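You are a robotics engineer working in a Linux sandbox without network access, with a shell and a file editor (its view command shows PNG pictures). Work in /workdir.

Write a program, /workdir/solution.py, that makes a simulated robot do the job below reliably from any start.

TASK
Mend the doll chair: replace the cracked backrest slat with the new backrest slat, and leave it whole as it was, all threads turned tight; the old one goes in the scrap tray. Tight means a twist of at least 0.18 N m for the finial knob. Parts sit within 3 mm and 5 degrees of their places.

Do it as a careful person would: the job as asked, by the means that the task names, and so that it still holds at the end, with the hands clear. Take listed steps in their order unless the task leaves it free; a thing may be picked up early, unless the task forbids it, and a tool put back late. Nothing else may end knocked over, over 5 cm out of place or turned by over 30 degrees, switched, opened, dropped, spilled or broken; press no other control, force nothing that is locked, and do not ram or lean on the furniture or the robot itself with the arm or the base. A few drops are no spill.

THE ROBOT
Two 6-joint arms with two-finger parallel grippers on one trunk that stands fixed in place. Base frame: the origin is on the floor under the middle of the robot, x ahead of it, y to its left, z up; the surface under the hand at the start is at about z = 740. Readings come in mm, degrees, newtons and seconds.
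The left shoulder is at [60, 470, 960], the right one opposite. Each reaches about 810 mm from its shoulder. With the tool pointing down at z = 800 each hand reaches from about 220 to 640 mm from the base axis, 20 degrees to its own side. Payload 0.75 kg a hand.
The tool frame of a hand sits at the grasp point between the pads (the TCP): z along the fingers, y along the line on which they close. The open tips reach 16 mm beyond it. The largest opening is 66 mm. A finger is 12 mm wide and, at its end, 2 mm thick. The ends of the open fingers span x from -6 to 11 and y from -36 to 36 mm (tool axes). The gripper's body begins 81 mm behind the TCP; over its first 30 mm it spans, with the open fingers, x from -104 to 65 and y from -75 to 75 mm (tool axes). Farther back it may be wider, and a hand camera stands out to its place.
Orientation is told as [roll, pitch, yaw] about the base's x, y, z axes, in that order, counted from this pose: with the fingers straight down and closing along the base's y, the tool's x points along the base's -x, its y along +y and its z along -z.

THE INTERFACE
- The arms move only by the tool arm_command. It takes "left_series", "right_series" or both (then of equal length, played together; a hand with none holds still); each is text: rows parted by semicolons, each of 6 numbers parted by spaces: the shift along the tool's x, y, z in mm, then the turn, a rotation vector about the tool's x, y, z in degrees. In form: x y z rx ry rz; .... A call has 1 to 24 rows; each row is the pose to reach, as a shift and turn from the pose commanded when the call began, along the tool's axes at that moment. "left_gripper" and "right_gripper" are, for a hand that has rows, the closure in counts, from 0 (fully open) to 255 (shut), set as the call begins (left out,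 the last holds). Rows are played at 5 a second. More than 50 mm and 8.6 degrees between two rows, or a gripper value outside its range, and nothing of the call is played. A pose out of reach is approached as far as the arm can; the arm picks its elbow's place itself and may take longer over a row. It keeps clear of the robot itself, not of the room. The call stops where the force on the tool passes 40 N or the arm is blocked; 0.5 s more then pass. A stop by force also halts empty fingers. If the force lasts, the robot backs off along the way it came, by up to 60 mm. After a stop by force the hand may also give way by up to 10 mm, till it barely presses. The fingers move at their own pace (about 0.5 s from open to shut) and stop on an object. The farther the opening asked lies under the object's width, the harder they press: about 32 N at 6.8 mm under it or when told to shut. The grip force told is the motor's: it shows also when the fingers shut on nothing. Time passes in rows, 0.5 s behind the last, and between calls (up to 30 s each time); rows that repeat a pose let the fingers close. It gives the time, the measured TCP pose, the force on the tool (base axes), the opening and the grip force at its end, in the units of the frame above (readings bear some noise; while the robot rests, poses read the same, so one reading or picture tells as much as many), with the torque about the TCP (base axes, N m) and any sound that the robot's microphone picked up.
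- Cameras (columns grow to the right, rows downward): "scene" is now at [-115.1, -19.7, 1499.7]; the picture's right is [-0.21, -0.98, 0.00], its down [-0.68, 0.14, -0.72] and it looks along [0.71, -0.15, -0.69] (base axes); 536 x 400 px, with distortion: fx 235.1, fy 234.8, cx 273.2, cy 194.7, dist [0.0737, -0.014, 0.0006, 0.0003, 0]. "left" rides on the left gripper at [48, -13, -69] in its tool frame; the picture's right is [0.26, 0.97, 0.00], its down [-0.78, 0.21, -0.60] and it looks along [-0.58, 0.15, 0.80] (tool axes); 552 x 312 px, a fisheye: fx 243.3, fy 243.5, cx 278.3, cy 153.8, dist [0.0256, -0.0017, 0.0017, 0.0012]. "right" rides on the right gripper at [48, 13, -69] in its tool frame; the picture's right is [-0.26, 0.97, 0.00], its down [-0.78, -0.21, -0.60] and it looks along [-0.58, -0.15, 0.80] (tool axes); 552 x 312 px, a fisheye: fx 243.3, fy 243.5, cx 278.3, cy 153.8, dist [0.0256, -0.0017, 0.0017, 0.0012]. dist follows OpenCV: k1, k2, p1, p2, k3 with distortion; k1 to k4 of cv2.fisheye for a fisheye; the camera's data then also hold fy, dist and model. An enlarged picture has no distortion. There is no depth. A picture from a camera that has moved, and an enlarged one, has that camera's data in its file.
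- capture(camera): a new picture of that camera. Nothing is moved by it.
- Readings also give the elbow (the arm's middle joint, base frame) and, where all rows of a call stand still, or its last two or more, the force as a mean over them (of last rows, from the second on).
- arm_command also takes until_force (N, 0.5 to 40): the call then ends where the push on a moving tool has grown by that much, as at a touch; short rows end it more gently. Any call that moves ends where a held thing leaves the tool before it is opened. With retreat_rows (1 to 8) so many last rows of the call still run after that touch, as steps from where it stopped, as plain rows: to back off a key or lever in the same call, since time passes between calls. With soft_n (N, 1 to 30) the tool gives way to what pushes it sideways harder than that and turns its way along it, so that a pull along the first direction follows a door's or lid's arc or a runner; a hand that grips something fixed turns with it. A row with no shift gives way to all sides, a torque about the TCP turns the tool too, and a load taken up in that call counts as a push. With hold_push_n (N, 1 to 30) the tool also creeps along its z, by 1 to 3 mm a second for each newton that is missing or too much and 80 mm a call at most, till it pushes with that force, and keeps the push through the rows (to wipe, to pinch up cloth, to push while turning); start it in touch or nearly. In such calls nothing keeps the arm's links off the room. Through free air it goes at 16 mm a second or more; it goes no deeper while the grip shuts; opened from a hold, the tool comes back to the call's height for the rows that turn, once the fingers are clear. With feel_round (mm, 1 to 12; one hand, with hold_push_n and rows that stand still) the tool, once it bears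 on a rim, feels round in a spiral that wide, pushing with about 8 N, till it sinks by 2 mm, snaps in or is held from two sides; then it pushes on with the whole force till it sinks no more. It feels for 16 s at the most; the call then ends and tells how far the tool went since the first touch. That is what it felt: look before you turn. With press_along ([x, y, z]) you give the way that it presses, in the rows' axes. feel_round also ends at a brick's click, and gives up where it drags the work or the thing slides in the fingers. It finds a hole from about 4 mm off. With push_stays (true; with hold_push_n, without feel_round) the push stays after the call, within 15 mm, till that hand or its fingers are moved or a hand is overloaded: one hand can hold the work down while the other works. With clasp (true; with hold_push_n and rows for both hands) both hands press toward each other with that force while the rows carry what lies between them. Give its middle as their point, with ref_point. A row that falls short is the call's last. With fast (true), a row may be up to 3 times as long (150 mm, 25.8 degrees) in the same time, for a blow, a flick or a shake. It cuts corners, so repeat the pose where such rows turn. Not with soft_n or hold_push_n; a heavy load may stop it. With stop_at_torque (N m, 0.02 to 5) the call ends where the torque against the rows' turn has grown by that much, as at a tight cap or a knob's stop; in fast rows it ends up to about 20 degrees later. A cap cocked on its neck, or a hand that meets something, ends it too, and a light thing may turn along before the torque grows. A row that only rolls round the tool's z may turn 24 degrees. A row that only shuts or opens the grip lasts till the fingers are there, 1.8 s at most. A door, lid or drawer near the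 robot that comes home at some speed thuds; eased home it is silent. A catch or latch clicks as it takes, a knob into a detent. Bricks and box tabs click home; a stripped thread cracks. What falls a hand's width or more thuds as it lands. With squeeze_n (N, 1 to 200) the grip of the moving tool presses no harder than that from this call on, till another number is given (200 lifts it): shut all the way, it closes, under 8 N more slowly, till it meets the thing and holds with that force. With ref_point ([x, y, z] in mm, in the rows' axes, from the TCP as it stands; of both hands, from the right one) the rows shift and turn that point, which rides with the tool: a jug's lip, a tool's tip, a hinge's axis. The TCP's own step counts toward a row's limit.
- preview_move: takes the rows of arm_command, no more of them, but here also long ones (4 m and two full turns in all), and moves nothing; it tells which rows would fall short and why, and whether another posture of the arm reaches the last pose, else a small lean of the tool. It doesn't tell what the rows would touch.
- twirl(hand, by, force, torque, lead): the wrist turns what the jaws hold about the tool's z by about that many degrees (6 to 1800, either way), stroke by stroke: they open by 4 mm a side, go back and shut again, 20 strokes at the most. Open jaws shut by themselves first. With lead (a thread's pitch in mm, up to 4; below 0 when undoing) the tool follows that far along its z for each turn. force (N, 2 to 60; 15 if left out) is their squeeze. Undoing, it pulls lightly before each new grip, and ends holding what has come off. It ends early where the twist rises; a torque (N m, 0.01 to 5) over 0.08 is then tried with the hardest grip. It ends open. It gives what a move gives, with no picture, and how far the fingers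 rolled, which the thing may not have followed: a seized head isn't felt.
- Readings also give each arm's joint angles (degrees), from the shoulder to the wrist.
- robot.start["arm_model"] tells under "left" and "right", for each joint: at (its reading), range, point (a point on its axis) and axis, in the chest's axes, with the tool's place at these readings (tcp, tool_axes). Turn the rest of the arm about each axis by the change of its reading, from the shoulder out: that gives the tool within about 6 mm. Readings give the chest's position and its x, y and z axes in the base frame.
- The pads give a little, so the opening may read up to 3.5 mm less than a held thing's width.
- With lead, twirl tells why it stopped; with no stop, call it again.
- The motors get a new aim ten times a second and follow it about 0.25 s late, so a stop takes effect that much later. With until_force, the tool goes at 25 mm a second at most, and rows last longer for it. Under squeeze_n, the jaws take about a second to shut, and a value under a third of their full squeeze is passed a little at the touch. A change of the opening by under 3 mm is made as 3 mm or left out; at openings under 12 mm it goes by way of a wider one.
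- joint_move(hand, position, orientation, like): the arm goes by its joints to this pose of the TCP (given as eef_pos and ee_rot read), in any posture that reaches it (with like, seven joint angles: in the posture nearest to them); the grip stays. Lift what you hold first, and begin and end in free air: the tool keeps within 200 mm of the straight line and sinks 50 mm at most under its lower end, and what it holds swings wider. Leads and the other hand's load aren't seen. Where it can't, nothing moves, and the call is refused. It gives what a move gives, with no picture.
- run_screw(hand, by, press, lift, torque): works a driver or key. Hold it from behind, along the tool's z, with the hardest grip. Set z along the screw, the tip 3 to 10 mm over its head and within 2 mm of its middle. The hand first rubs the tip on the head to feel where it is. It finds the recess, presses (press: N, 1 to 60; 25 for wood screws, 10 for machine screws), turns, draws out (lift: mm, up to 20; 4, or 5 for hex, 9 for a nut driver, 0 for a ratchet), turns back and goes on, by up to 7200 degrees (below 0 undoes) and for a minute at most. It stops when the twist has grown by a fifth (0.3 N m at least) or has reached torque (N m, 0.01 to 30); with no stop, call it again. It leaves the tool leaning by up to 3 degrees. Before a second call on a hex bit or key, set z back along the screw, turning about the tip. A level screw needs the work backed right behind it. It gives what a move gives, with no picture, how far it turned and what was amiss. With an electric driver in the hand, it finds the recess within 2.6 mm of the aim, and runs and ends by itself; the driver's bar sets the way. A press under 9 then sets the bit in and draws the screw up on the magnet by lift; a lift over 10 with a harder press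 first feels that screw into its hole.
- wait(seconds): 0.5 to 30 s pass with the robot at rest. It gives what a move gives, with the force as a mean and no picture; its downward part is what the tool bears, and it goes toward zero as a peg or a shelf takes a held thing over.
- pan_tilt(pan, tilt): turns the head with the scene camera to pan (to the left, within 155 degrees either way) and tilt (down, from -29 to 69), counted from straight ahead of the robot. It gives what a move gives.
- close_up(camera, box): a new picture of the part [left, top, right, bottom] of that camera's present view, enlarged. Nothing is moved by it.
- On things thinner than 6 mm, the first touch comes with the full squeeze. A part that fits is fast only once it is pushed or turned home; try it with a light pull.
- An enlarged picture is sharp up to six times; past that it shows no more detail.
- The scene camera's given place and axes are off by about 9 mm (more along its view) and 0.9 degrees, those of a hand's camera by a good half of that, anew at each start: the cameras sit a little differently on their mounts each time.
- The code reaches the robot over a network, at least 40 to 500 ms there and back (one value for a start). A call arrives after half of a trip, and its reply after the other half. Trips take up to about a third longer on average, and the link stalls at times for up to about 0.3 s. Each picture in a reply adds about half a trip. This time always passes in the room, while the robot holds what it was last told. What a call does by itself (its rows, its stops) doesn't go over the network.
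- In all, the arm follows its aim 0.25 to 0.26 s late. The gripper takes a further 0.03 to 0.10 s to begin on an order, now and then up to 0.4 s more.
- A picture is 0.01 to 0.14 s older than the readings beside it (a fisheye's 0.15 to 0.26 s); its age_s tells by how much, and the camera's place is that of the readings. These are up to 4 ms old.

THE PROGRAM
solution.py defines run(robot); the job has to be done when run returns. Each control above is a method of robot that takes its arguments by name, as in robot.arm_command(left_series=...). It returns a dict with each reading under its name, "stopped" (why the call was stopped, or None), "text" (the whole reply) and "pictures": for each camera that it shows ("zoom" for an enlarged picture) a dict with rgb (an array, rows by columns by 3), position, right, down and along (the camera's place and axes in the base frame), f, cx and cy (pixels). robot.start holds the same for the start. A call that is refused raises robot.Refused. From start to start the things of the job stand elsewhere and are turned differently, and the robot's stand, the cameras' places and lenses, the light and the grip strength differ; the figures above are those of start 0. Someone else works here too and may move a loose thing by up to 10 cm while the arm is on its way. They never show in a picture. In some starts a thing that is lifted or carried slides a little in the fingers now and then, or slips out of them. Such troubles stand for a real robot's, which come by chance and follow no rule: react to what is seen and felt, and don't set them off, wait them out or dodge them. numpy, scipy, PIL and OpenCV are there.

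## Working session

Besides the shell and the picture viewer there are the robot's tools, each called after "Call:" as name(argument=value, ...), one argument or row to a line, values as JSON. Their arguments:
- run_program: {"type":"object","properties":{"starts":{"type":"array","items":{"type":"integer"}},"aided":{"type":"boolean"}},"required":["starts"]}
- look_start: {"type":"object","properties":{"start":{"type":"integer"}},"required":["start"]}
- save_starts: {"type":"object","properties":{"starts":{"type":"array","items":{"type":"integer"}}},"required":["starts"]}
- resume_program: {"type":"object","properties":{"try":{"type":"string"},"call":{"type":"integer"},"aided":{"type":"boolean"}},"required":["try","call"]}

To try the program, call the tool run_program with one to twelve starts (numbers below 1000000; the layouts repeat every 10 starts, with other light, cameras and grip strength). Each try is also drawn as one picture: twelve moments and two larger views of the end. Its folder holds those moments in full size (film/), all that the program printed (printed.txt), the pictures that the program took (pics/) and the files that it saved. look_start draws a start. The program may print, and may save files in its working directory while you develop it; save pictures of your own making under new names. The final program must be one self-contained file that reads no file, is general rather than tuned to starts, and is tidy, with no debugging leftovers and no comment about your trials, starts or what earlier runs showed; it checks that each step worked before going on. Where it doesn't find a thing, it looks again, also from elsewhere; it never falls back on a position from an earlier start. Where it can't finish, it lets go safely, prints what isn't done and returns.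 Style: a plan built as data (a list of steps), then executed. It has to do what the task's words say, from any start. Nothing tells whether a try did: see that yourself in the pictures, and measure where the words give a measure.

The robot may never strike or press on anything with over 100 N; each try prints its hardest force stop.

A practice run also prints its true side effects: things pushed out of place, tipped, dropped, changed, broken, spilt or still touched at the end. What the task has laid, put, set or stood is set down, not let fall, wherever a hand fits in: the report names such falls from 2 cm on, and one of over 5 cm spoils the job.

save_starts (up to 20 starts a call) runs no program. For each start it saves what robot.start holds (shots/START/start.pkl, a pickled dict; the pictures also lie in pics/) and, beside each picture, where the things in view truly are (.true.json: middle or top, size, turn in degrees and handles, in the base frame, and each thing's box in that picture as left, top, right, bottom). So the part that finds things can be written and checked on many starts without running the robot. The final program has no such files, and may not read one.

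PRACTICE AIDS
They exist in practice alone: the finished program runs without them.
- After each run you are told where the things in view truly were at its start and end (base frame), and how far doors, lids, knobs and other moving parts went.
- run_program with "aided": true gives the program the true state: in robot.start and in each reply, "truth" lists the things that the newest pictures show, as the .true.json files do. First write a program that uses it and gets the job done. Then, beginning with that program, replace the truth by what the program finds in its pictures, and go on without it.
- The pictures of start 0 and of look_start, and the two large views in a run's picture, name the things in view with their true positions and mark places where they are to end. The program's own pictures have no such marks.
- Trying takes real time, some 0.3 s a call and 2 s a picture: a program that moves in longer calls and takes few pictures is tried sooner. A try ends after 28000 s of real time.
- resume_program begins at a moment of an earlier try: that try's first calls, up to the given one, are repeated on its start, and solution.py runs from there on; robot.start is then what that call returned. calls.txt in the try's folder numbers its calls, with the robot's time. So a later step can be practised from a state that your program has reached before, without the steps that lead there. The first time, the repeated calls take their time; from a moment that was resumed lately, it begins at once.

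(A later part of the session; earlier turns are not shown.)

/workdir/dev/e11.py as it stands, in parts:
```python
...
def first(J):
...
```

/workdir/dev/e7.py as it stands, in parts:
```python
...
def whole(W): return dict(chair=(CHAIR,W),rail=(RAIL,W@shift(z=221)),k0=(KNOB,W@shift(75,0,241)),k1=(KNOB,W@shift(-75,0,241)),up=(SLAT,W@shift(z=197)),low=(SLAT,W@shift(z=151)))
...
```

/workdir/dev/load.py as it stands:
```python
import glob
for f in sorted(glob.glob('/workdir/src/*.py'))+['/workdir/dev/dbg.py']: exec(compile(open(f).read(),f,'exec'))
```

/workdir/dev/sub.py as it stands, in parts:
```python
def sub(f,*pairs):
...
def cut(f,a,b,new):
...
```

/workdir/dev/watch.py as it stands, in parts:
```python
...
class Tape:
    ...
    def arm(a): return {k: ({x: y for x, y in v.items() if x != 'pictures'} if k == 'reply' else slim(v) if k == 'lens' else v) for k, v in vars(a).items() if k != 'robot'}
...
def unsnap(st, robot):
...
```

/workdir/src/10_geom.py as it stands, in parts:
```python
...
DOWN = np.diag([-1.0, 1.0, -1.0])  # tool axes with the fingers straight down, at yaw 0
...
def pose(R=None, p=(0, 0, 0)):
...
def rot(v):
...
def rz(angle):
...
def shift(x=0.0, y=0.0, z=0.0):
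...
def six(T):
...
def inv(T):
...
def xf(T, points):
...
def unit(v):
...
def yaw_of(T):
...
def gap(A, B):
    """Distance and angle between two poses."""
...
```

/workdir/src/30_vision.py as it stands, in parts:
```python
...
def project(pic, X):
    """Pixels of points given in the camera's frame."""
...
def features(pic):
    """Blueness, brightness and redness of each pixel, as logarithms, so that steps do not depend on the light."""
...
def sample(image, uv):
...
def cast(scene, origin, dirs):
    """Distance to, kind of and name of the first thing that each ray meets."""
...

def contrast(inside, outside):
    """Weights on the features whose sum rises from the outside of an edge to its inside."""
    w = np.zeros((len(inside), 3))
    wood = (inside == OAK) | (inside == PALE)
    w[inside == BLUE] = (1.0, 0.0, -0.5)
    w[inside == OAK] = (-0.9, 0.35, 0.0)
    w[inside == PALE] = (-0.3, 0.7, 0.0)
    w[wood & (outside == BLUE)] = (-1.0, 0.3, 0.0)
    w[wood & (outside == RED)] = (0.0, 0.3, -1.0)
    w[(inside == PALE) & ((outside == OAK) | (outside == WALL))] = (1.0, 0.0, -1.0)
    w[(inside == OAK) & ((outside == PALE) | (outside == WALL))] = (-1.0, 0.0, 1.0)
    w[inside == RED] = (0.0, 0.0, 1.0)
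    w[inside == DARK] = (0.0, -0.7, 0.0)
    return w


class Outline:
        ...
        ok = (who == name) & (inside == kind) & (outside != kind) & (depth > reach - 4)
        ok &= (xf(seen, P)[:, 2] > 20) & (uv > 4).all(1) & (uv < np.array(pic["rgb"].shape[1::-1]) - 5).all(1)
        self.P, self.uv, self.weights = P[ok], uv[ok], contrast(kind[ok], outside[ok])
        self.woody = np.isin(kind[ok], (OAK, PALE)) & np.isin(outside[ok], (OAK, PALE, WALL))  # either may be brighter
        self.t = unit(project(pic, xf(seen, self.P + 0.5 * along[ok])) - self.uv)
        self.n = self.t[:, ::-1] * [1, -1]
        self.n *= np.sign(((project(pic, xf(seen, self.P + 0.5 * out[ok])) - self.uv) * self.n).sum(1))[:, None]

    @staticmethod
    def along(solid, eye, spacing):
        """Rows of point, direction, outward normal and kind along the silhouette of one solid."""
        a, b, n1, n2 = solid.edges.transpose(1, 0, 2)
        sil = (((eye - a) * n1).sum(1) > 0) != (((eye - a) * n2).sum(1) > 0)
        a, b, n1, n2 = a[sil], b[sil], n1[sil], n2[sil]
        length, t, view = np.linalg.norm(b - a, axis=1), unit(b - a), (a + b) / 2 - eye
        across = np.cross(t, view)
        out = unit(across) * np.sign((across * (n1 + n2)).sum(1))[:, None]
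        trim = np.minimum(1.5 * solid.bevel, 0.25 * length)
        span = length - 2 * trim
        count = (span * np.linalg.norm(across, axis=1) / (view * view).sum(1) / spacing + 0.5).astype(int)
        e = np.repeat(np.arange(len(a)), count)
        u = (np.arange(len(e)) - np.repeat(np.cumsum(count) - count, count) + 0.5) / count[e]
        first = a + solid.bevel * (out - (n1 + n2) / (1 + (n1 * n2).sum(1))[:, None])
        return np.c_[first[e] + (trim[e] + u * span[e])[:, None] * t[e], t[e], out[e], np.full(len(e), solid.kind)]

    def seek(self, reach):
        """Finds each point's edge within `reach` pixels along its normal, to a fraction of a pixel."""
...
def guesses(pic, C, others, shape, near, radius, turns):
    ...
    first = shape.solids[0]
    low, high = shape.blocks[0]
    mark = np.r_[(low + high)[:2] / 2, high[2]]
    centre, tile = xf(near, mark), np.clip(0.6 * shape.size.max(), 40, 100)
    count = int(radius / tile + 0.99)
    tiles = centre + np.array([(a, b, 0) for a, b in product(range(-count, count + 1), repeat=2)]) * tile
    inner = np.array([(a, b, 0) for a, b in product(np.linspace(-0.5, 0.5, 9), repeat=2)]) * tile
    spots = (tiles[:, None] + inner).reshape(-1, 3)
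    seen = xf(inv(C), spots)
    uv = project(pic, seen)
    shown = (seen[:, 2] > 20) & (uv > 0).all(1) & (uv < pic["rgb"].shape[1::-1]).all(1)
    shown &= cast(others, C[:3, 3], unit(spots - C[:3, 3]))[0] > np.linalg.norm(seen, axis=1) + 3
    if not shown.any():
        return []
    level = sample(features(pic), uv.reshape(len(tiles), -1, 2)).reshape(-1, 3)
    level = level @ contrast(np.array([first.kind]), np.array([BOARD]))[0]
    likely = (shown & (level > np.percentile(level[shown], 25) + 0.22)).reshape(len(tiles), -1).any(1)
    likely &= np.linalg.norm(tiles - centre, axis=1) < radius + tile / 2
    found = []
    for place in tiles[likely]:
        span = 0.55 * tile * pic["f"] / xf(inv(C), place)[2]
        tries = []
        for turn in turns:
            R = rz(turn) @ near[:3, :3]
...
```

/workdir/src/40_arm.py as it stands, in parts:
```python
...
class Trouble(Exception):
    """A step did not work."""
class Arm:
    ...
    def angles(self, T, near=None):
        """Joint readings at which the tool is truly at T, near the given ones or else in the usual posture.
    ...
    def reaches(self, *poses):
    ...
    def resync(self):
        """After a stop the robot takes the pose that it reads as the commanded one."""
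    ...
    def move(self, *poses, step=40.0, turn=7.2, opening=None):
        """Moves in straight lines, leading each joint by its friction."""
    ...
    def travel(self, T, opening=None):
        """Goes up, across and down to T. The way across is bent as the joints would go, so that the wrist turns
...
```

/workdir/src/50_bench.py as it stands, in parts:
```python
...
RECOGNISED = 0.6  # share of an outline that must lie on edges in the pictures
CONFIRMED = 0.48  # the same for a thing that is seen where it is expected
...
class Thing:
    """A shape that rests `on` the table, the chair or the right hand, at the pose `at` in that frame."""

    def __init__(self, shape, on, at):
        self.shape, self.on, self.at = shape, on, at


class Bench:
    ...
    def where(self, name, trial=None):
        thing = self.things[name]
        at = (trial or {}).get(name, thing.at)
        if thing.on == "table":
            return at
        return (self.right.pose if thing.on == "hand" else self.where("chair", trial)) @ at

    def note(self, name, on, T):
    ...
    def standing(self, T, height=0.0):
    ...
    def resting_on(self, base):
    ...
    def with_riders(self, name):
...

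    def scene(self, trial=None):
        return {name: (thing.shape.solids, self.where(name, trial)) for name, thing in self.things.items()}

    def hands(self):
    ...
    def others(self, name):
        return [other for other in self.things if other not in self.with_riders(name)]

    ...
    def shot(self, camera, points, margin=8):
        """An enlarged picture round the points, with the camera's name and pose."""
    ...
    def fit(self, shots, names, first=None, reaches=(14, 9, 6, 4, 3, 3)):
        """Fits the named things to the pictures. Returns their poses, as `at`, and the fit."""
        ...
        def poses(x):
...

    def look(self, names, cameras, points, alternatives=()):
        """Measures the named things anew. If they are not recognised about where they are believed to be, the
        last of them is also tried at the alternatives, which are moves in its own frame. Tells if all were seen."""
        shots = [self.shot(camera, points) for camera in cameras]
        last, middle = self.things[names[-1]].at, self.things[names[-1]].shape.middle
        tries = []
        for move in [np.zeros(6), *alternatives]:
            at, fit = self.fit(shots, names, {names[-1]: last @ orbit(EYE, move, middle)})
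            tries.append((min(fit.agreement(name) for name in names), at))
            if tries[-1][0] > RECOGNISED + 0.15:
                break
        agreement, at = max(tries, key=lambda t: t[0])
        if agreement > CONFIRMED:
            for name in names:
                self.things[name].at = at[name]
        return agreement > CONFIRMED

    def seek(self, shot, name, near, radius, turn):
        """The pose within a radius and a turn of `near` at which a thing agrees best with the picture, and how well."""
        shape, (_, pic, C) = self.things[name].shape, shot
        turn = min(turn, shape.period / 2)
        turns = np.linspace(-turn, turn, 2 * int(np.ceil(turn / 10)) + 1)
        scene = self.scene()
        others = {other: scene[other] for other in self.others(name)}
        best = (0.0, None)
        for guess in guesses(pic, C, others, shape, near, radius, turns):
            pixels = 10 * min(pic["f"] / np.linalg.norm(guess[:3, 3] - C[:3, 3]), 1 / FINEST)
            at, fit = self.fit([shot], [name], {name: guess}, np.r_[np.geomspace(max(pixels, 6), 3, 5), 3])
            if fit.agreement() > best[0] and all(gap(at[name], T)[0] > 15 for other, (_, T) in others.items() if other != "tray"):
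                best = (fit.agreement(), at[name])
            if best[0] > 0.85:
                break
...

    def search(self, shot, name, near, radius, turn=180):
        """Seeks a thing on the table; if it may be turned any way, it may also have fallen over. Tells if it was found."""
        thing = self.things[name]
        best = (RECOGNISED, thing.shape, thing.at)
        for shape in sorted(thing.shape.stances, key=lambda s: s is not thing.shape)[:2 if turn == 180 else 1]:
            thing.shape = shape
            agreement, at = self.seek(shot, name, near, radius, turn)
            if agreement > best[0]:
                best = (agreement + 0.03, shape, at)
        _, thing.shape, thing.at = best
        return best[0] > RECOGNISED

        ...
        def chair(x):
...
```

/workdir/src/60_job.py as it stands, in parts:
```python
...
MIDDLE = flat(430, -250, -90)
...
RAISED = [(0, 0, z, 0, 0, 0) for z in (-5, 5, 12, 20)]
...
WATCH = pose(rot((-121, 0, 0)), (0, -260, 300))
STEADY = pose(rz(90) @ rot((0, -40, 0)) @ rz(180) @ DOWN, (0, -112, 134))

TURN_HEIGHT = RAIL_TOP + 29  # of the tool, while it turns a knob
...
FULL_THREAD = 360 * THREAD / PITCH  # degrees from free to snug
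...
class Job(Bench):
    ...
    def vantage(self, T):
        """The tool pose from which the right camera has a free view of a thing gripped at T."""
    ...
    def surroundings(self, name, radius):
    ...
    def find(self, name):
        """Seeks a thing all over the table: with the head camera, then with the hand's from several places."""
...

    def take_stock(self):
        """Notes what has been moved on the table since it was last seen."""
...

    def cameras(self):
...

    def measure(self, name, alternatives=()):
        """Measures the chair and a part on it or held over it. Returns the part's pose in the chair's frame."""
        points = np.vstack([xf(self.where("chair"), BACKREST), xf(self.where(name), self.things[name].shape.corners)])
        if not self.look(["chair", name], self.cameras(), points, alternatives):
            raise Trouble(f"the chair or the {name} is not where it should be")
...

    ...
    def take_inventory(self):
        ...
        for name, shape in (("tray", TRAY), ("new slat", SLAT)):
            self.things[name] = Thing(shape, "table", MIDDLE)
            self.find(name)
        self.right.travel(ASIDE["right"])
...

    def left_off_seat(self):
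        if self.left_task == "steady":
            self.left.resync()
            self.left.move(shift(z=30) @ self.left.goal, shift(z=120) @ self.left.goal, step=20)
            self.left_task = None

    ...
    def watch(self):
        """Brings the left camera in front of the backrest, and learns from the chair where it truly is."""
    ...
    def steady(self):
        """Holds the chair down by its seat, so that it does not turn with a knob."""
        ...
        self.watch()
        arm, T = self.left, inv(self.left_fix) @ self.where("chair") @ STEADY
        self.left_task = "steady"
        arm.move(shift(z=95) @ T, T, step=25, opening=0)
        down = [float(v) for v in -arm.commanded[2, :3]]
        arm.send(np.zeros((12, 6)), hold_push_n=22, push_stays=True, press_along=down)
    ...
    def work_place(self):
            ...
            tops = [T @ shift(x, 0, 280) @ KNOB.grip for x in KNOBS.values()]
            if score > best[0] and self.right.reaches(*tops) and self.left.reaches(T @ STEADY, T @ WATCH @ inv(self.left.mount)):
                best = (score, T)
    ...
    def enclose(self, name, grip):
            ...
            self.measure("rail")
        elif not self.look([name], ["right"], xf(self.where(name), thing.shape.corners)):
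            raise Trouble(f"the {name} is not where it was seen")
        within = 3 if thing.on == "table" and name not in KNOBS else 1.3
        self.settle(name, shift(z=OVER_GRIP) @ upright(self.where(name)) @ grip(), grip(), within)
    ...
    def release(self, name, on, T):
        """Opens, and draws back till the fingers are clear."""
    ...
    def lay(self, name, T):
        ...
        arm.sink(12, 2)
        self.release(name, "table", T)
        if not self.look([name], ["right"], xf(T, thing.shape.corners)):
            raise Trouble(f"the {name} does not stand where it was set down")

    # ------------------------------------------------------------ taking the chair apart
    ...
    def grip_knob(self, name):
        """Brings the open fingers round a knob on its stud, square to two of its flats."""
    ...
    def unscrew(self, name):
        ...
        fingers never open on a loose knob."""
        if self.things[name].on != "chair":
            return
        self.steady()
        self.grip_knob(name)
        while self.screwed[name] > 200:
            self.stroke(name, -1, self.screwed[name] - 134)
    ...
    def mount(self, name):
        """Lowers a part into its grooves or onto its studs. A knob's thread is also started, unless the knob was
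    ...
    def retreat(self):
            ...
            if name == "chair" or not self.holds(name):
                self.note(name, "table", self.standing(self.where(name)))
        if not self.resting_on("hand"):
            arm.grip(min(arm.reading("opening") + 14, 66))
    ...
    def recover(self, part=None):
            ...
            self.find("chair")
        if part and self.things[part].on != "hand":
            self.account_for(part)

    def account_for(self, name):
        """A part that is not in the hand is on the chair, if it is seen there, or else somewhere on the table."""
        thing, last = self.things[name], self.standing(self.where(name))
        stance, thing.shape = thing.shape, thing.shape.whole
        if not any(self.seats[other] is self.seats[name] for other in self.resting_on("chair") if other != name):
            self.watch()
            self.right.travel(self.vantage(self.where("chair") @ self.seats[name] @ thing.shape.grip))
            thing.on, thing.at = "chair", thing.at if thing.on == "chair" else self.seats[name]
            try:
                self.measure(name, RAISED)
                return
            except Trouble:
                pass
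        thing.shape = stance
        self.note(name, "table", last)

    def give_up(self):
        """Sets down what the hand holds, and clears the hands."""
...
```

```bash
cd /workdir; cat build.sh mk.sh dev/sub.py dev/dbg.py dev/watch.py dev/sum.sh dev/show.sh; ls dev runs
```

```text
#!/bin/bash
# build.sh [extra files] : concatenates the sources into solution.py
cd /workdir; cat src/*.py "$@" > solution.py
#!/bin/bash
# mk.sh STOP [RESUME_RUN STEP] : builds the development version
cd /workdir; R=None; [ -n "$2" ] && R="('$2',$3)"
(cat src/*.py dev/dbg.py; echo "STOP=${1:-0}; RESUME=$R; KEEP=${KEEP:-1}"; cat dev/watch.py) > solution.py; python3 -c "import solution"
def sub(f,*pairs):
    f='/workdir/'+f; s=open(f).read()
    for a,b in pairs:
        assert s.count(a)==1,(a,s.count(a)); s=s.replace(a,b)
    open(f,'w').write(s)
def cut(f,a,b,new):
    f='/workdir/'+f; s=open(f).read(); assert s.count(a)==1,(a,s.count(a)); i=s.index(a); j=s.index(b,i+1) if b else len(s)
    open(f,'w').write(s[:i]+new+s[j:])
import pickle, time
from PIL import Image
np.set_printoptions(precision=2, suppress=True, linewidth=160)
def draw(pic, C, scene, names, k=1):
    im = cv2.resize(pic['rgb'], None, fx=k, fy=k, interpolation=cv2.INTER_CUBIC) if k != 1 else pic['rgb'].copy()
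    im = np.ascontiguousarray(im)
    for n in names:
        L = Outline(pic, C, scene, n, 4.0 / k)
        if not len(L.P): continue
        L.seek(3); good = (np.abs(L.miss(C, scene)) < 1.2) & (L.trust > .2)
        for u, g in zip(L.uv, good):
            u = np.round((u + 0.5) * k - 0.5).astype(int); im[u[1]:u[1]+2, u[0]:u[0]+2] = (0, 255, 0) if g else (255, 0, 255)
    return im
def truth(r, name):
    t = r['truth']; t = t['things'] if isinstance(t, dict) else t
    return [x for x in t if x['name'] == name]
def slim(p): return {k: v for k, v in p.items() if isinstance(k, str) and k not in ('features', 'colour')}
def sheet(rows,name):
    R=[]
    for r in rows:
        h=max(i.shape[0] for i in r); R.append(np.hstack([np.pad(i,((0,h-i.shape[0]),(0,4),(0,0))) for i in r]))
    w=max(i.shape[1] for i in R); Image.fromarray(np.vstack([np.pad(i,((0,4),(0,w-i.shape[1]),(0,0))) for i in R])).save(name)


# ======== development wrapper: logs, overlays, snapshots, resume
import os, sys, traceback
class Tape:
    def __init__(s, robot, n=0): s.r, s.n, s.start, s.log = robot, n, robot.start, []; s.Refused = robot.Refused; s.t = 0; s.truth = None
    def __getattr__(s, name):
        if name.startswith('__'): raise AttributeError(name)
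        def call(**kw):
            r = getattr(s.r, name)(**kw); s.n += 1; s.t = r.get('time', s.t); s.truth = r.get('truth', s.truth)
            s.log.append((s.n, name, kw, {k: v for k, v in r.items() if k not in ('pictures', 'text')}))
            extra = r.get('text', '').split('head pan')[-1][22:].strip() if name == 'arm_command' else ''
            extra = '' if 'stops so far' in extra and not r.get('stopped') and 'sound' not in extra else extra
            if r.get('stopped') or extra: print('   [call', s.n, 't', s.t, 'STOP' if r.get('stopped') else '', r.get('stopped') or '', extra.replace('\n', ' | ')[:160], ']')
            return r
        return call
_cnt = [0]; _last = {}
_fit = Bench.fit
def fit_(self, shots, names, first=None, *a, **k):
    at, f = _fit(self, shots, names, first, *a, **k)
    sc = min(f.agreement(n) for n in names)
    if sc >= _last.get('score', -1): _last.update(shape=self.things[names[-1]].shape, score=sc, shots=shots, names=names, at=at, fit=f)
    return at, f
Bench.fit = fit_
def _report(self, tag, ok, before, force=False):
    if 'fit' not in _last: print('   ', tag, ok, 'no guesses'); return
    shots, names, at, f = (_last[k] for k in ('shots', 'names', 'at', 'fit'))
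    th = self.things[names[-1]]; keep, th.shape = th.shape, _last['shape']; tag += 'L' * (th.shape is not th.shape.whole)
    about = xf(self.where(names[0], at), self.things[names[0]].shape.middle); sc = {**self.scene(at), **self.hands()}
    _cnt[0] += 1; cams = f.x.reshape(-1, 6)[len(names):]
    ims = [cv2.resize(draw(p, orbit(C, v, about), sc, names), None, fx=.8, fy=.8, interpolation=cv2.INTER_AREA) for (_, p, C), v in zip(shots, cams)]
    Image.fromarray(np.hstack([np.pad(i, ((0, max(j.shape[0] for j in ims) - i.shape[0]), (0, 2), (0, 0))) for i in ims])).save(f'v{_cnt[0]:03d}.jpg', quality=88)
    if not ok or KEEP: pickle.dump((snap(self), [(c, slim(p), C) for c, p, C in shots], names, before), open(f'v{_cnt[0]:03d}.pkl', 'wb'))
    s = f'    v{_cnt[0]:03d} c{self.robot.n} t{self.robot.t:.0f} {tag} {"ok" if ok else "FAIL"}'
    for n in names:
        s += f' | {n} ' + ','.join(f'{c[0]}{t[0]:.0f}/{t[1]:.0f}' for (i, m), t in f.tally.items() if m == n for c in [shots[i][0]]) + f' d{six(inv(before[n]) @ at[n]).round(1)}'
    if len(names) == 1 and th.on == 'chair': s += f' ecc{xf(inv(self.right.pose) @ self.where(names[0], at), KNOB.middle).round(1)}'
    if len(names) > 1: s += f' rel{six(inv(self.where("chair", at)) @ self.where(names[-1], at) @ th.shape.frame).round(1)}'
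    th.shape = keep; print(s.replace('  ', ' ').replace('[ ', '['))
_look, _search = Bench.look, Bench.search
def look_(self, names, *a, **k):
    _last.clear(); before = {n: self.things[n].at for n in names}; ok = _look(self, names, *a, **k); _report(self, 'look', ok, before); return ok
def search_(self, shot, name, near, radius, *a, **k):
    _last.clear(); before = {name: self.things[name].at}; ok = _search(self, shot, name, near, radius, *a, **k)
    if not ok or radius > 20 or shot[0] != 'scene': _report(self, f'search{radius}', ok, before)
    return ok
Bench.look, Bench.search = look_, search_
_sight = Bench.sight_chair
def sight_(self, camera, doubt):
    r = _sight(self, camera, doubt); print('    sight', camera, r and round(r[2].agreement(), 2)); return r
Bench.sight_chair = sight_
_cal = Bench.calibrate
def cal_(self, s):
    _cal(self, s); a = self.right
    print('    cal', a.offsets, six(inv(a.given_mount) @ a.mount), 'floor', round(self.floor, 1), 'res', np.array([gap(self.where('chair'), a.chain(q + a.offsets)[0] @ a.mount @ inv(C) @ shift(*CHAIR_CENTRE) @ shift(*-CHAIR_CENTRE))[1] for _, C, _, q, _ in s]))
Bench.calibrate = cal_
_settle, _sink, _roll, _play = Arm.settle, Arm.sink, Arm.roll, Arm.play
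def werr(a): return np.r_[a.pose[:3, 3] - a.goal[:3, 3], rotvec(a.pose[:3, :3] @ a.goal[:3, :3].T)].round(1)
def settle_(self, T, *a):
    n = self.robot.n; _settle(self, T, *a); print('     settle', self.robot.n - n, werr(self), end=';')
def sink_(self, *a):
    _sink(self, *a); print('     sink', werr(self), 'F', self.reading('ft_force'))
def roll_(self, by, *a, **k):
    r = _roll(self, by, *a, **k)
    if k.get('opening') == 0: print(f' r{by:.0f}:T{self.reading("torque")[2]}' + f',o{self.reading("opening")}' * bool(abs(by) > 20), end='')
    return r
Arm.settle, Arm.sink, Arm.roll = settle_, sink_, roll_
SHAPES = dict(CHAIR=CHAIR, RAIL=RAIL, SLAT=SLAT, KNOB=KNOB, TRAY=TRAY, LRAIL=RAIL.stances[1], LSLAT=SLAT.stances[1], LKNOB=KNOB.stances[1])
def snap(job):
    def arm(a): return {k: ({x: y for x, y in v.items() if x != 'pictures'} if k == 'reply' else slim(v) if k == 'lens' else v) for k, v in vars(a).items() if k != 'robot'}
    st = {k: v for k, v in vars(job).items() if k not in ('robot', 'left', 'right', 'things')}
    st['lenses'] = {k: slim(v) for k, v in job.lenses.items()}
    st['arms'] = arm(job.left), arm(job.right); st['n'] = job.robot.n
    st['things'] = {n: ([k for k, s in SHAPES.items() if s is t.shape][0], t.on, t.at, {k: v for k, v in vars(t).items() if k not in ('shape', 'on', 'at')}) for n, t in job.things.items()}
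    return st
def unsnap(st, robot):
    job = Job.__new__(Job); st = dict(st); job.robot = robot; robot.n = st.pop('n'); arms = []
    for d in st.pop('arms'):
        a = Arm.__new__(Arm); a.__dict__.update(d); a.robot = robot; arms.append(a)
        a.__dict__.setdefault('side', np.zeros(6)); a.__dict__.setdefault('usual_offsets', a.offsets)
    job.left, job.right = arms; job.things = {}
    for n, (s, on, at, more) in st.pop('things').items(): job.things[n] = Thing(SHAPES[s], on, at); job.things[n].__dict__.update(more)
    job.screwed = dict.fromkeys(KNOBS, FULL_THREAD); job.__dict__.update(st); return job
_execute, _run = execute, run
_k = [0]
def execute(job, plan, *a):
    def wrapped(method):
        def f(job, *args):
            method(job, *args); _k[0] += 1
            pickle.dump(snap(job), open(f'step{_k[0]:02d}.pkl', 'wb')); print(f'\n== step {_k[0]} call {job.robot.n} t {job.robot.t:.0f} real {time.time() - T0:.0f}', end=' ')
            if _k[0] == STOP: raise SystemExit
        return f
    return _execute(job, [(w, wrapped(m), *r) for w, m, *r in plan], *a)
T0 = time.time()
def run(robot):
    tape = Tape(robot); out = sys.stdout; sys.stdout = open('dev.txt', 'w', buffering=1)
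    try:
        if not RESUME: return _run(tape)
        job = unsnap(pickle.load(open(f'/workdir/runs/{RESUME[0]}/step{RESUME[1]:02d}.pkl', 'rb')), tape); _k[0] = RESUME[1]
        print('left undone', [w for w, *_ in execute(job, (PREPARATION + repair_plan(job.to_park))[RESUME[1]:])])
    except SystemExit: pass
    except Exception: traceback.print_exc(file=sys.stdout)
    finally: pickle.dump(tape.log, open('log.pkl', 'wb')); sys.stdout = out; print('steps', _k[0])
#!/bin/bash
# sum.sh RUN : one line per run with step times and troubles
for d in /workdir/runs/$1_start*; do echo "--- $(basename $d): $(grep -o '== step [0-9]* call [0-9]* t [0-9]*' $d/dev.txt | awk '{printf "%s@%s ", $3,$5; t=$7} END {print "t=" t}')"; grep -o "could not.*\|not done.*\|heard: [a-z ]*\|STOP.\{70\}\|^[A-Za-z.0-9]*[eE]rror.*" $d/dev.txt | cut -c1-140; done
#!/bin/bash
# show.sh RUN FROM TO : the log between two steps, shortened
sed -n "/== step $2 /,/== step $3 /p" /workdir/runs/$1/dev.txt | sed -E 's/chair [rs][0-9][^|]*d\[([^ ]+ +[^ ]+)[^|]*\| /ch \1 /; s/  +/ /g; s/ F \[[^]]*\]//g; s/ look ok \|//; s/-0\. /0 /g; s/\. / /g' | cut -c1-${W:-260}
dev:
Cs.pkl
Cs2.pkl
a1.py
a10.py
a11.py
a2.py
a3.py
a4.py
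a5.py
a6.py
a7.py
a8.py
a9.py
b1.py
b2.py
b3.py
b4.py
b5.py
ba.py
base.py
c1.py
c2.py
c3.py
c4.py
cad.py
cal.pkl
calib.pkl
cat.py
dbg.py
e1.py
e10.py
e11.py
e12.py
e13.py
e14.py
e2.py
e3.py
e4.py
e5.py
e6.py
e7.py
e8.py
e9.py
f1.py
f2.py
f3.py
f4.py
f5.py
g1.py
g2.py
g3.py
g4.py
g5.py
g6.py
harness.py
lag.py
lag2.py
load.py
off.py
old
plot.py
show.sh
state_undo.pkl
sub.py
sum.sh
vis.py
watch.py

runs:
002_start0
003_start0
004_start0
005_start0
006_start0
006_start1
006_start2
006_start3
006_start4
006_start5
007_start0
007_start3
007_start5
008_start0
008_start5
009_start0
010_start0
010_start5
011_start6
012_start6
013_start6
014_start6
015_start6
016_start6
017_start6
018_start0
018_start6
019_start0
019_start6
020_start6
021_start10
021_start11
021_start12
021_start13
021_start18
021_start19
022_start7
022_start8
023_start8
024_start8
025_start20
025_start21
025_start22
025_start23
026_start20
026_start21
026_start22
026_start23
027_start24
027_start25
027_start26
027_start27
028_start24
028_start25
028_start26
028_start27
```

```bash
cd /workdir; dev/sum.sh 028; cat dev/off.py; cat dev/cat.py; nproc
```

```text
--- 028_start24: 1@5 2@17 3@26 4@41 5@82 6@95 7@133 8@146 9@175 t=341
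could not lay the sound slat aside: the sound slat does not stand where it was set down
could not lay the sound slat aside: the chair or the sound slat is not where it should be
could not lay the sound slat aside: the chair or the sound slat is not where it should be
could not lay the sound slat aside: the chair or the sound slat is not where it should be
not done: lay the sound slat aside
not done: put the cracked slat in the scrap tray
not done: fit the new slat
not done: put the sound slat back
not done: put the rail back
not done: put the right knob back
not done: tighten the right knob
not done: put the left knob back
not done: tighten the left knob
not done: put the chair back where it stood
not done: clear the hands
--- 028_start25: 1@5 2@17 3@26 4@41 5@81 6@94 7@132 8@145 9@172 10@249 11@277 12@309 13@342 14@377 15@412 t=775
STOP stopped in row 13 (right hand): the held thing left the tool; the com
could not lay the sound slat aside: the right arm was stopped: stopped in row 13 (right hand): the held thing left the tool; the commanded p
could not see how things stand: the left arm does not reach [ 506. -446. 1023.]
could not lay the sound slat aside: the hand's camera does not recognise the sound slat
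could not tighten the right knob: the left arm does not reach [438. -77. 975.]
could not tighten the right knob: the left arm does not reach [437. -79. 976.]
could not tighten the right knob: the left arm does not reach [437. -79. 975.]
could not tighten the right knob: the left arm does not reach [436. -79. 975.]
not done: tighten the right knob
not done: put the left knob back
not done: tighten the left knob
not done: put the chair back where it stood
not done: clear the hands
--- 028_start26: 1@5 2@17 3@26 4@41 5@81 6@94 7@132 8@145 9@172 10@198 11@225 12@256 13@289 14@322 15@357 16@411 17@447 18@503 19@520 20@522 t=1026
--- 028_start27: 1@5 2@17 3@26 4@42 5@82 6@95 7@133 8@146 9@174 10@199 11@224 12@255 13@290 14@326 15@380 16@432 17@471 18@524 19@542 20@544 t=1179
could not put the right knob back: the chair or the right knob is not where it should be
exec(open('/workdir/dev/load.py').read())
STOP=0;RESUME=None;KEEP=0
import types
_src=open('/workdir/dev/watch.py').read()
exec(_src[_src.index('SHAPES = '):_src.index('_execute, _run')])
def loadv(run,k):
    st,shots,names,before=pickle.load(open(f'/workdir/runs/{run}/v{k:03d}.pkl','rb'))
    job=unsnap(st,types.SimpleNamespace()); return job,shots,names,before
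def overlay(job,shots,names,at,f):
    about=xf(job.where(names[0],at),job.things[names[0]].shape.middle); sc={**job.scene(at),**job.hands()}
    return [draw(p,orbit(C,v,about),sc,names) for (_,p,C),v in zip(shots,f.x.reshape(-1,6)[len(names):])]
import sys; from PIL import Image
# cat.py run v1 v2 ... [-w width] : tiles overlay pictures into pics/s.png
a=sys.argv[1:]; W=1500; run=None; ims=[]
for x in a:
    if '_start' in x: run=x
    else: ims.append(Image.open(f'/workdir/runs/{run}/v{int(x):03d}.jpg' if x.isdigit() else f'/workdir/runs/{run}/{x}'))
x=y=h=0; pos=[]
for i in ims:
    if x+i.width>W and x: x=0; y+=h+3; h=0
    pos.append((x,y)); x+=i.width+3; h=max(h,i.height)
S=Image.new('RGB',(max(p[0]+i.width for p,i in zip(pos,ims)),y+h))
for p,i in zip(pos,ims): S.paste(i,p)
S.save('/workdir/pics/s.png')
2
```

```bash
cd /workdir; python3 - <<'E'
import re,glob,collections,numpy as np
D=collections.defaultdict(list)
for f in glob.glob('runs/028_start*/dev.txt')+glob.glob('runs/026_start*/dev.txt'):
    for l in open(f):
        m=re.search(r'v\d+ c\d+ t\d+ (\S+) (ok|FAIL) \| (.*)',l)
        if not m: continue
        parts=m.group(3).split(' | ')
        p=parts[-1]; name=re.match(r'([a-z ]+?) [rsl]\d',p)
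        if not name: continue
        t=np.array(re.findall(r'[rsl](\d+)/(\d+)',p),float).sum(0)
        cams=''.join(re.findall(r'([rsl])\d+/\d+',p))
        D[(m.group(1),len(parts),name.group(1).split()[-1],cams,m.group(2))].append(t[0]/t[1])
for k,v in sorted(D.items()): print(k,len(v),np.percentile(v,[0,10,50,100]).round(2))
E
grep -n "could not" -B4 -A3 runs/028_start24/dev.txt | cut -c1-260 | head -40
```

```text
('look', 1, 'knob', 'r', 'ok') 115 [0.85 0.86 0.92 0.99]
('look', 1, 'knob', 'rs', 'ok') 8 [0.69 0.73 0.76 0.84]
('look', 1, 'rail', 'r', 'ok') 7 [0.99 1.   1.   1.  ]
('look', 1, 'rail', 'rs', 'ok') 4 [0.91 0.91 0.93 0.96]
('look', 1, 'slat', 'r', 'FAIL') 1 [0.02 0.02 0.02 0.02]
('look', 1, 'slat', 'r', 'ok') 12 [0.88 0.91 0.94 0.98]
('look', 1, 'slat', 'rs', 'ok') 7 [0.69 0.82 0.92 0.96]
('look', 2, 'knob', 'rs', 'ok') 20 [0.75 0.76 0.87 0.95]
('look', 2, 'knob', 'rsl', 'FAIL') 1 [0.86 0.86 0.86 0.86]
('look', 2, 'knob', 'rsl', 'ok') 29 [0.73 0.8  0.87 0.91]
('look', 2, 'rail', 'rs', 'ok') 12 [0.81 0.9  0.95 0.98]
('look', 2, 'rail', 'rsl', 'ok') 20 [0.91 0.94 0.96 0.97]
('look', 2, 'slat', 'rsl', 'FAIL') 3 [0.26 0.27 0.34 0.39]
('look', 2, 'slat', 'rsl', 'ok') 44 [0.49 0.65 0.82 0.99]
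('search140', 1, 'slat', 'r', 'FAIL') 2 [0.44 0.45 0.47 0.51]
('search140', 1, 'tray', 's', 'FAIL') 1 [0.74 0.74 0.74 0.74]
('search140', 1, 'tray', 's', 'ok') 1 [0.81 0.81 0.81 0.81]
('search15', 1, 'chair', 's', 'FAIL') 2 [0.32 0.38 0.62 0.93]
('search15', 1, 'knob', 'r', 'ok') 5 [0.76 0.79 0.86 0.89]
('search15', 1, 'rail', 'r', 'ok') 3 [1. 1. 1. 1.]
('search15', 1, 'slat', 'r', 'FAIL') 1 [0.5 0.5 0.5 0.5]
('search15', 1, 'slat', 'r', 'ok') 6 [0.97 0.97 0.99 1.  ]
('search15', 1, 'tray', 'r', 'ok') 3 [0.82 0.84 0.94 0.95]
('search15', 1, 'tray', 's', 'FAIL') 2 [0.74 0.75 0.78 0.81]
('search15L', 1, 'slat', 'r', 'FAIL') 1 [0.25 0.25 0.25 0.25]
('search260', 1, 'chair', 'r', 'FAIL') 4 [0.24 0.26 0.43 0.85]
('search260', 1, 'chair', 'r', 'ok') 1 [0.83 0.83 0.83 0.83]
('search380', 1, 'chair', 's', 'FAIL') 1 [0.93 0.93 0.93 0.93]
('search380', 1, 'chair', 's', 'ok') 5 [0.85 0.88 0.96 1.  ]
('search380', 1, 'slat', 's', 'ok') 6 [0.97 0.99 1.   1.  ]
('search380', 1, 'tray', 's', 'ok') 4 [0.82 0.82 0.85 0.87]
71-  v036 c189 t362 look ok | chair r31/33,s167/175,l116/136 d[1.1 -0.9 -0.9 0. -0. -0. ] | sound slat r59/69,s37/50,l70/101 d[0.8 0.1 0.3 0.1 -0.1 -0.2] rel[0.  0.5 260.8  0.6 -0.4 -0.2]
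72-  v037 c194 t370 look ok | sound slat r89/102,s94/95 d[-2.4 0.1 -0.9 0.3 0.3 0.1]
73-     settle 2 [ 0.   3.1  1.5  0.7 -0.2 -0.1];     sink [ 0.6  4.   1.4  0.5 -0.1 -0.1] F [0.9, -1.0, 1.2]
74-  v038 c200 t380 look FAIL | sound slat r4/169 d[3.1 -0. -0. -0. -0. -1. ]
75:could not lay the sound slat aside: the sound slat does not stand where it was set down
76-    sight left 0.87
77-  v039 c213 t402 look ok | chair r120/130,s192/201,l94/109 d[0.7 -0.4 -0.3 -0.1 -0.1 0. ] | sound slat r76/113,s27/50,l5/49 d[-0.8 -0.2 -10.4  0.7 -0.1 -0.4] rel[-0.8 -0.2 163.6  0.7 -0.1 -0.4]
78-  v040 c218 t407 look FAIL | chair r40/40,s176/178,l85/101 d[0.2 -0.1 -0.2 -0.1 0.1 -0.3] | sound slat r43/115,s16/52,l6/87 d[-1.9 -0. 10.9 0.9 1.7 0.4] rel[-2.6 -0.3 174.5  1.6  1.6 -0.1]
79:could not lay the sound slat aside: the chair or the sound slat is not where it should be
80-    sight left 0.9
81-  v041 c230 t429 look ok | chair r132/136,s192/201,l95/109 d[1.3 0.5 -0.2 -0. -0.1 0. ] | sound slat r79/116,s27/50,l7/65 d[-1.4 0.3 2.9 -0.1 1.4 0.2] rel[-2.1  0. 166.5  0.6  1.3 -0.3]
82-  v042 c235 t434 look FAIL | chair r34/43,s175/180,l91/107 d[-0.3 -2.1 -0.4 -0.2 0. -0.2] | sound slat r41/101,s33/47,l10/70 d[-0.4 -0.4 0.5 -1.9 0.7 0.2] rel[-2.5 -0.4 167.  -1.4  2.  -0.1]
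83:could not lay the sound slat aside: the chair or the sound slat is not where it should be
84-    sight left 0.88
85-  v043 c247 t456 look ok | chair r135/139,s192/201,l98/113 d[2.3 0.7 -0.3 0. -0.2 0. ] | sound slat r82/111,s27/48,l5/50 d[-1.1 -0.3 -5.8 0.2 -0.8 -0. ] rel[-3.3 -0.2 160.8  0.7  0.5 -0.3]
86-  v044 c252 t461 look FAIL | chair r39/43,s173/179,l91/105 d[-1.2 -0.9 0.1 -0.1 0.1 -0.3] | sound slat r42/107,s32/52,l6/75 d[-2.1 0.1 6.7 -1.4 0.4 0.4] rel[-5.4 -0.2 167.5 -0.6  0.9  0.1]
87:could not lay the sound slat aside: the chair or the sound slat is not where it should be
88-    sight left 0.9
89-  v045 c264 t483 look ok | chair r134/138,s192/201,l96/111 d[2.2 0.3 -0. -0. -0.2 0.1] | sound slat r81/106,s30/47,l5/49 d[-0.6 0.1 0.5 -0.5 0.3 0.1] rel[-3.9 -0.1 161.3  0.3  0.9 -0.2]
90-not done: lay the sound slat aside
```

```bash
cd /workdir; cp -r src src_bak_ctx5; python3 - <<'E'
exec(open('dev/sub.py').read())
sub('src/30_vision.py',
('''def contrast(inside, outside):''','''def in_view(pic, C, scene, points):
    """Which of the points lie within the picture and behind nothing of the scene."""
    seen = xf(inv(C), points)
    uv = project(pic, seen)
    shown = (seen[:, 2] > 20) & (uv > 0).all(1) & (uv < pic["rgb"].shape[1::-1]).all(1)
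    return shown & (cast(scene, C[:3, 3], unit(points - C[:3, 3]))[0] > np.linalg.norm(seen, axis=1) + 3)


def contrast(inside, outside):'''),
('''    seen = xf(inv(C), spots)
    uv = project(pic, seen)
    shown = (seen[:, 2] > 20) & (uv > 0).all(1) & (uv < pic["rgb"].shape[1::-1]).all(1)
    shown &= cast(others, C[:3, 3], unit(spots - C[:3, 3]))[0] > np.linalg.norm(seen, axis=1) + 3
    if not shown.any():
        return []
    level = sample(features(pic), uv.reshape(len(tiles), -1, 2)).reshape(-1, 3)
''','''    shown = in_view(pic, C, others, spots)
    if not shown.any():
        return []
    level = sample(features(pic), project(pic, xf(inv(C), spots)).reshape(len(tiles), -1, 2)).reshape(-1, 3)
'''))
sub('src/50_bench.py',
('''    """A shape that rests `on` the table, the chair or the right hand, at the pose `at` in that frame."""''',
 '''    """A shape that rests `on` the table, the chair or the right hand, at the pose `at` in that frame.
    One that is "lost" is left out of the scene; `at` then tells where to seek it first."""'''),
('''        if thing.on == "table":
            return at''','''        if thing.on in ("table", "lost"):
            return at'''),
('''    def scene(self, trial=None):
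        return {name: (thing.shape.solids, self.where(name, trial)) for name, thing in self.things.items()}
''','''    def known(self):
        return [name for name, thing in self.things.items() if thing.on != "lost"]

    def scene(self, trial=None):
        return {name: (self.things[name].shape.solids, self.where(name, trial)) for name in self.known()}
'''),
('''for other in self.things if other not in self.with_riders(name)]''','''for other in self.known() if other not in self.with_riders(name)]'''),
('''        others = {other: scene[other] for other in self.others(name)}
        best = (0.0, None)
''','''        others = {other: scene[other] for other in self.others(name)}
        twins = [self.where(other) for other in others if self.things[other].shape.whole is shape.whole]
        best = (0.0, None)
'''),
('''            if fit.agreement() > best[0] and all(gap(at[name], T)[0] > 15 for other, (_, T) in others.items() if other != "tray"):
                best = (fit.agreement(), at[name])
''','''            shown = in_view(pic, C, others, xf(at[name], shape.skin)).mean()
            score = fit.agreement() * min(1.0, shown / 0.6)
            if score > best[0] and all(gap(at[name], twin)[0] > 15 for twin in twins):
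                best = (score, at[name])
'''),
('''        best = (RECOGNISED, thing.shape, thing.at)
''','''        best = (RECOGNISED, thing.on, thing.shape, thing.at)
'''),
('''            thing.shape = shape
            agreement, at = self.seek(shot, name, near, radius, turn)
            if agreement > best[0]:
                best = (agreement + 0.03, shape, at)
        _, thing.shape, thing.at = best
''','''            thing.on, thing.shape = "table", shape
            agreement, at = self.seek(shot, name, near, radius, turn)
            if agreement > best[0]:
                best = (agreement + 0.03, "table", shape, at)
        _, thing.on, thing.shape, thing.at = best
'''))
sub('src/60_job.py',
('''STEADY = pose(rz(90) @ rot((0, -40, 0)) @ rz(180) @ DOWN, (0, -112, 134))
''','''STEADY = [pose(rz(90) @ rot((0, -lean, 0)) @ rz(180) @ DOWN, (0, -112, 134)) for lean in (40, 46, 52)]
'''),
('''    def take_stock(self):''','''    def confirm(self, name):
        """Measures a thing on the table from close by."""
        thing, last = self.things[name], self.where(name)
        if not (self.look([name], ["right"], xf(last, thing.shape.corners))
                or self.search(self.shot("right", self.surroundings(name, 25)), name, last, 25, 15)):
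            raise Trouble(f"the {name} is not where it should be")

    def take_stock(self):'''),
('''            self.things[name] = Thing(shape, "table", MIDDLE)
            self.find(name)''','''            self.things[name] = Thing(shape, "lost", MIDDLE)
            self.find(name)'''),
('''    def left_off_seat(self):
        if self.left_task == "steady":
            self.left.resync()
            self.left.move(shift(z=30) @ self.left.goal, shift(z=120) @ self.left.goal, step=20)
''','''    @staticmethod
    def way_off_seat(T):
        return shift(z=30) @ T, shift(z=70) @ T @ shift(z=-60)

    def left_off_seat(self):
        if self.left_task == "steady":
            self.left.resync()
            self.left.move(*self.way_off_seat(self.left.goal), step=20)
'''),
('''        arm, T = self.left, inv(self.left_fix) @ self.where("chair") @ STEADY
        self.left_task = "steady"
        arm.move(shift(z=95) @ T, T, step=25, opening=0)
''','''        arm, poses = self.left, [inv(self.left_fix) @ self.where("chair") @ T for T in STEADY]
        T = next((T for T in poses if arm.reaches(shift(z=50) @ T)), poses[-1])
        arm.move(*self.way_off_seat(T)[::-1], T, step=25, opening=0)
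        self.left_task = "steady"
'''),
('''self.left.reaches(T @ STEADY, T @ WATCH''','''self.left.reaches(T @ STEADY[0], T @ WATCH'''),
('''        elif not self.look([name], ["right"], xf(self.where(name), thing.shape.corners)):
            raise Trouble(f"the {name} is not where it was seen")
''','''        else:
            self.confirm(name)
'''),
('''        self.release(name, "table", T)
        if not self.look([name], ["right"], xf(T, thing.shape.corners)):
            raise Trouble(f"the {name} does not stand where it was set down")
''','''        self.release(name, "table", self.standing(self.where(name), T[2, 3] - self.floor))
        self.confirm(name)
'''),
('''                self.note(name, "table", self.standing(self.where(name)))
        if not self.resting_on("hand"):''','''                self.note(name, "table" if name == "chair" else "lost", self.standing(self.where(name)))
        if not self.resting_on("hand"):'''),
('''        if part and self.things[part].on != "hand":
''','''        if part and self.things[part].on in ("chair", "lost"):
'''))
cut('src/60_job.py','''    def account_for(self, name):''','''    def give_up''','''    def account_for(self, name):
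        """Looks if a part is at its seat on the chair. If not, it is lost."""
        thing, seat, last = self.things[name], self.seats[name], self.standing(self.where(name))
        if not any(self.seats[other] is seat for other in self.resting_on("chair") if other != name):
            self.watch()
            self.right.travel(self.vantage(self.where("chair") @ seat @ thing.shape.whole.grip))
            self.things[name] = Thing(thing.shape.whole, "chair", thing.at if thing.on == "chair" else seat)
            try:
                if self.measure(name, RAISED, RECOGNISED)[2, 3] > seat[2, 3] - 3:
                    return
            except Trouble:
                pass
        self.things[name] = Thing(thing.shape, "lost", last)

''')
sub('src/60_job.py',
('''    def measure(self, name, alternatives=()):''','''    def measure(self, name, alternatives=(), need=CONFIRMED):'''),
('''self.cameras(), points, alternatives):''','''self.cameras(), points, alternatives, need):'''))
sub('src/50_bench.py',
('''    def look(self, names, cameras, points, alternatives=()):''','''    def look(self, names, cameras, points, alternatives=(), need=CONFIRMED):'''),
('''        if agreement > CONFIRMED:''','''        if agreement > need:'''),
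('''        return agreement > CONFIRMED''','''        return agreement > need'''))
E
grep -n "def steady" -A14 src/60_job.py; cat dev/load.py dev/g6.py | head -60
```

```text
185:    def steady(self):
186-        """Holds the chair down by its seat, so that it does not turn with a knob."""
187-        if self.left_task == "steady":
188-            return
189-        self.watch()
190-        arm, poses = self.left, [inv(self.left_fix) @ self.where("chair") @ T for T in STEADY]
191-        T = next((T for T in poses if arm.reaches(shift(z=50) @ T)), poses[-1])
192-        arm.move(*self.way_off_seat(T)[::-1], T, step=25, opening=0)
193-        self.left_task = "steady"
194-        down = [float(v) for v in -arm.commanded[2, :3]]
195-        arm.send(np.zeros((12, 6)), hold_push_n=22, push_stays=True, press_along=down)
196-
197-    # ------------------------------------------------------------ room for things
198-
199-    def hand_room(self, G, obstacles):
import glob
for f in sorted(glob.glob('/workdir/src/*.py'))+['/workdir/dev/dbg.py']: exec(compile(open(f).read(),f,'exec'))
exec(open('/workdir/dev/off.py').read())
for run in ('026_start21','026_start22','026_start23'):
  job=unsnap(pickle.load(open(f'/workdir/runs/{run}/step12.pkl','rb')),types.SimpleNamespace()); arm=job.right
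  W=job.where('chair'); print(W[:3,3],yaw_of(W))
  for nm,sh,x,z in (('slat',SLAT,0,126),('rail',RAIL,0,226),('knobL',KNOB,-75,245),('knobR',KNOB,75,245)):
    L=sh.stances[1]; G=lambda h: upright(W@shift(x,0,h))@inv(L.frame)@L.grip
    way=arm.way_in(G(275)); arm.goal=way[0]; arm.q=arm.angles(way[0])
    try:
        q=arm.path(way[1:]+[G(275),G(z),G(z)@shift(z=-44)]+arm.way_in(G(z)@shift(z=-44))[::-1],15,5)
        print(nm,q.min(0).round(),q.max(0).round(),'step',np.abs(np.diff(q,axis=0)).max().round(1))
    except Trouble as e: print(nm,e)
```

```bash
cd /workdir; python3 - <<'E'
exec(open('dev/sub.py').read())
sub('src/60_job.py',
('''        self.steady()
        self.grip_knob(name)
        while FULL_THREAD - self.screwed[name] > 134:''','''        if self.things[name].on != "chair":
            self.mount(name)
        self.steady()
        self.grip_knob(name)
        while FULL_THREAD - self.screwed[name] > 134:'''))
E
cat > dev/h1.py <<'E'
exec(open('/workdir/dev/off.py').read())
for run,st in (('028_start25',15),('028_start24',9),('028_start26',15),('028_start27',15),('026_start22',15),('026_start23',15)):
  job=unsnap(pickle.load(open(f'/workdir/runs/{run}/step{st:02d}.pkl','rb')),types.SimpleNamespace()); arm=job.left
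  W=job.where('chair'); print(run,W[:3,3],yaw_of(W), six(job.left_fix).round(1))
  for d in (0,15,30,45):
    Wd=shift(d*.55,-d*.83)@W
    out=[]
    for S in STEADY:
        T=inv(job.left_fix)@Wd@S
        qs=[arm.angles(P) for P in (T,shift(z=50)@T,*job.way_off_seat(T))]
        out.append([None if q is None else int(q[2]) for q in qs])
    q=arm.angles(inv(job.left_fix)@Wd@WATCH@inv(arm.given_mount))
    print(d,out,None if q is None else q.round())
E
python3 dev/h1.py
```

```text
028_start25 [ 379.78 -154.88  740.29] 162.54225996907647 [-51.   70.3  12.4   2.6   1.7  -0.3]
0 [[37, 29, 33, 32], [43, 38, 40, 42], [47, 43, 45, 49]] [ 31.  49.  67. 103.  81.  44.]
15 [[None, None, None, None], [30, 20, 26, 30], [36, 31, 34, 40]] [ 32.  52.  62. 103.  80.  47.]
30 [[None, None, None, None], [None, None, None, None], [None, None, None, 26]] [ 32.  55.  55. 103.  79.  50.]
45 [[None, None, None, None], [None, None, None, None], [None, None, None, None]] [ 33.  59.  48. 102.  78.  54.]
028_start24 [ 383.75 -150.12  738.05] 165.39052407252197 [ 26.4 -62.2  10.1  -2.8  -0.4   4.2]
0 [[58, 54, 56, 53], [62, 59, 60, 60], [65, 63, 64, 65]] [ 33.  43.  81. 100.  80.  42.]
15 [[50, 46, 48, 46], [55, 52, 54, 53], [59, 57, 58, 59]] [ 33.  45.  76. 100.  79.  44.]
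30 [[41, 36, 39, 36], [47, 44, 45, 46], [52, 49, 51, 53]] [ 34.  48.  71. 100.  78.  46.]
45 [[28, 15, 23, 16], [37, 32, 35, 36], [43, 40, 42, 45]] [ 35.  50.  66. 100.  77.  48.]
028_start26 [ 380.38 -154.51  739.33] 160.92040210469045 [-21.   17.7 -14.6   1.7   0.1   1.6]
0 [[42, 35, 39, 32], [47, 42, 44, 42], [50, 47, 48, 48]] [ 29.  49.  65. 100.  85.  49.]
15 [[30, None, 23, None], [37, 29, 33, 30], [41, 37, 39, 39]] [ 30.  52.  59. 100.  84.  52.]
30 [[None, None, None, None], [None, None, None, None], [29, 18, 24, 26]] [ 31.  55.  53. 100.  83.  55.]
45 [[None, None, None, None], [None, None, None, None], [None, None, None, None]] [ 31.  59.  45. 100.  82.  59.]
028_start27 [ 373.67 -160.27  737.68] 155.56733234849818 [  9.5  70.6 -17.8   3.1  -0.9  -5.2]
0 [[49, 44, 47, 43], [53, 49, 51, 50], [56, 53, 55, 55]] [ 28.  48.  70. 102.  86.  46.]
15 [[40, 33, 36, 31], [45, 40, 42, 41], [49, 45, 47, 48]] [ 29.  51.  64. 102.  85.  49.]
30 [[25, None, 15, None], [34, 26, 30, 28], [39, 34, 37, 38]] [ 29.  54.  58. 102.  84.  52.]
45 [[None, None, None, None], [None, None, None, None], [None, None, None, 22]] [ 30.  57.  51. 102.  83.  55.]
026_start22 [ 385.16 -147.44  739.84] 158.65938470423194 [ 39.1 -46.4  -4.7  -1.5  -1.2   0.6]
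0 [[59, 55, 56, 51], [62, 59, 60, 57], [65, 62, 63, 62]] [28. 45. 75. 97. 87. 46.]
15 [[51, 47, 49, 43], [55, 52, 53, 50], [58, 56, 57, 56]] [29. 47. 71. 98. 86. 49.]
30 [[43, 37, 40, 32], [47, 43, 45, 42], [51, 48, 50, 49]] [30. 50. 65. 98. 85. 51.]
45 [[30, 19, 25, None], [37, 32, 35, 30], [42, 39, 41, 40]] [31. 53. 60. 98. 84. 54.]
026_start23 [ 378.15 -156.7   740.04] 160.7073588485685 [ 45.6 -16.9 -20.3  -0.6  -2.   -1. ]
0 [[59, 54, 56, 52], [63, 59, 61, 59], [66, 63, 65, 64]] [ 30.  42.  80. 101.  83.  44.]
15 [[51, 46, 49, 44], [56, 52, 54, 52], [60, 57, 58, 58]] [ 31.  44.  76. 101.  82.  46.]
30 [[43, 36, 39, 33], [48, 44, 46, 44], [53, 49, 51, 52]] [ 32.  47.  71. 101.  81.  49.]
45 [[30, 15, 24, None], [38, 32, 35, 33], [44, 40, 42, 43]] [ 32.  49.  65. 101.  80.  51.]
```

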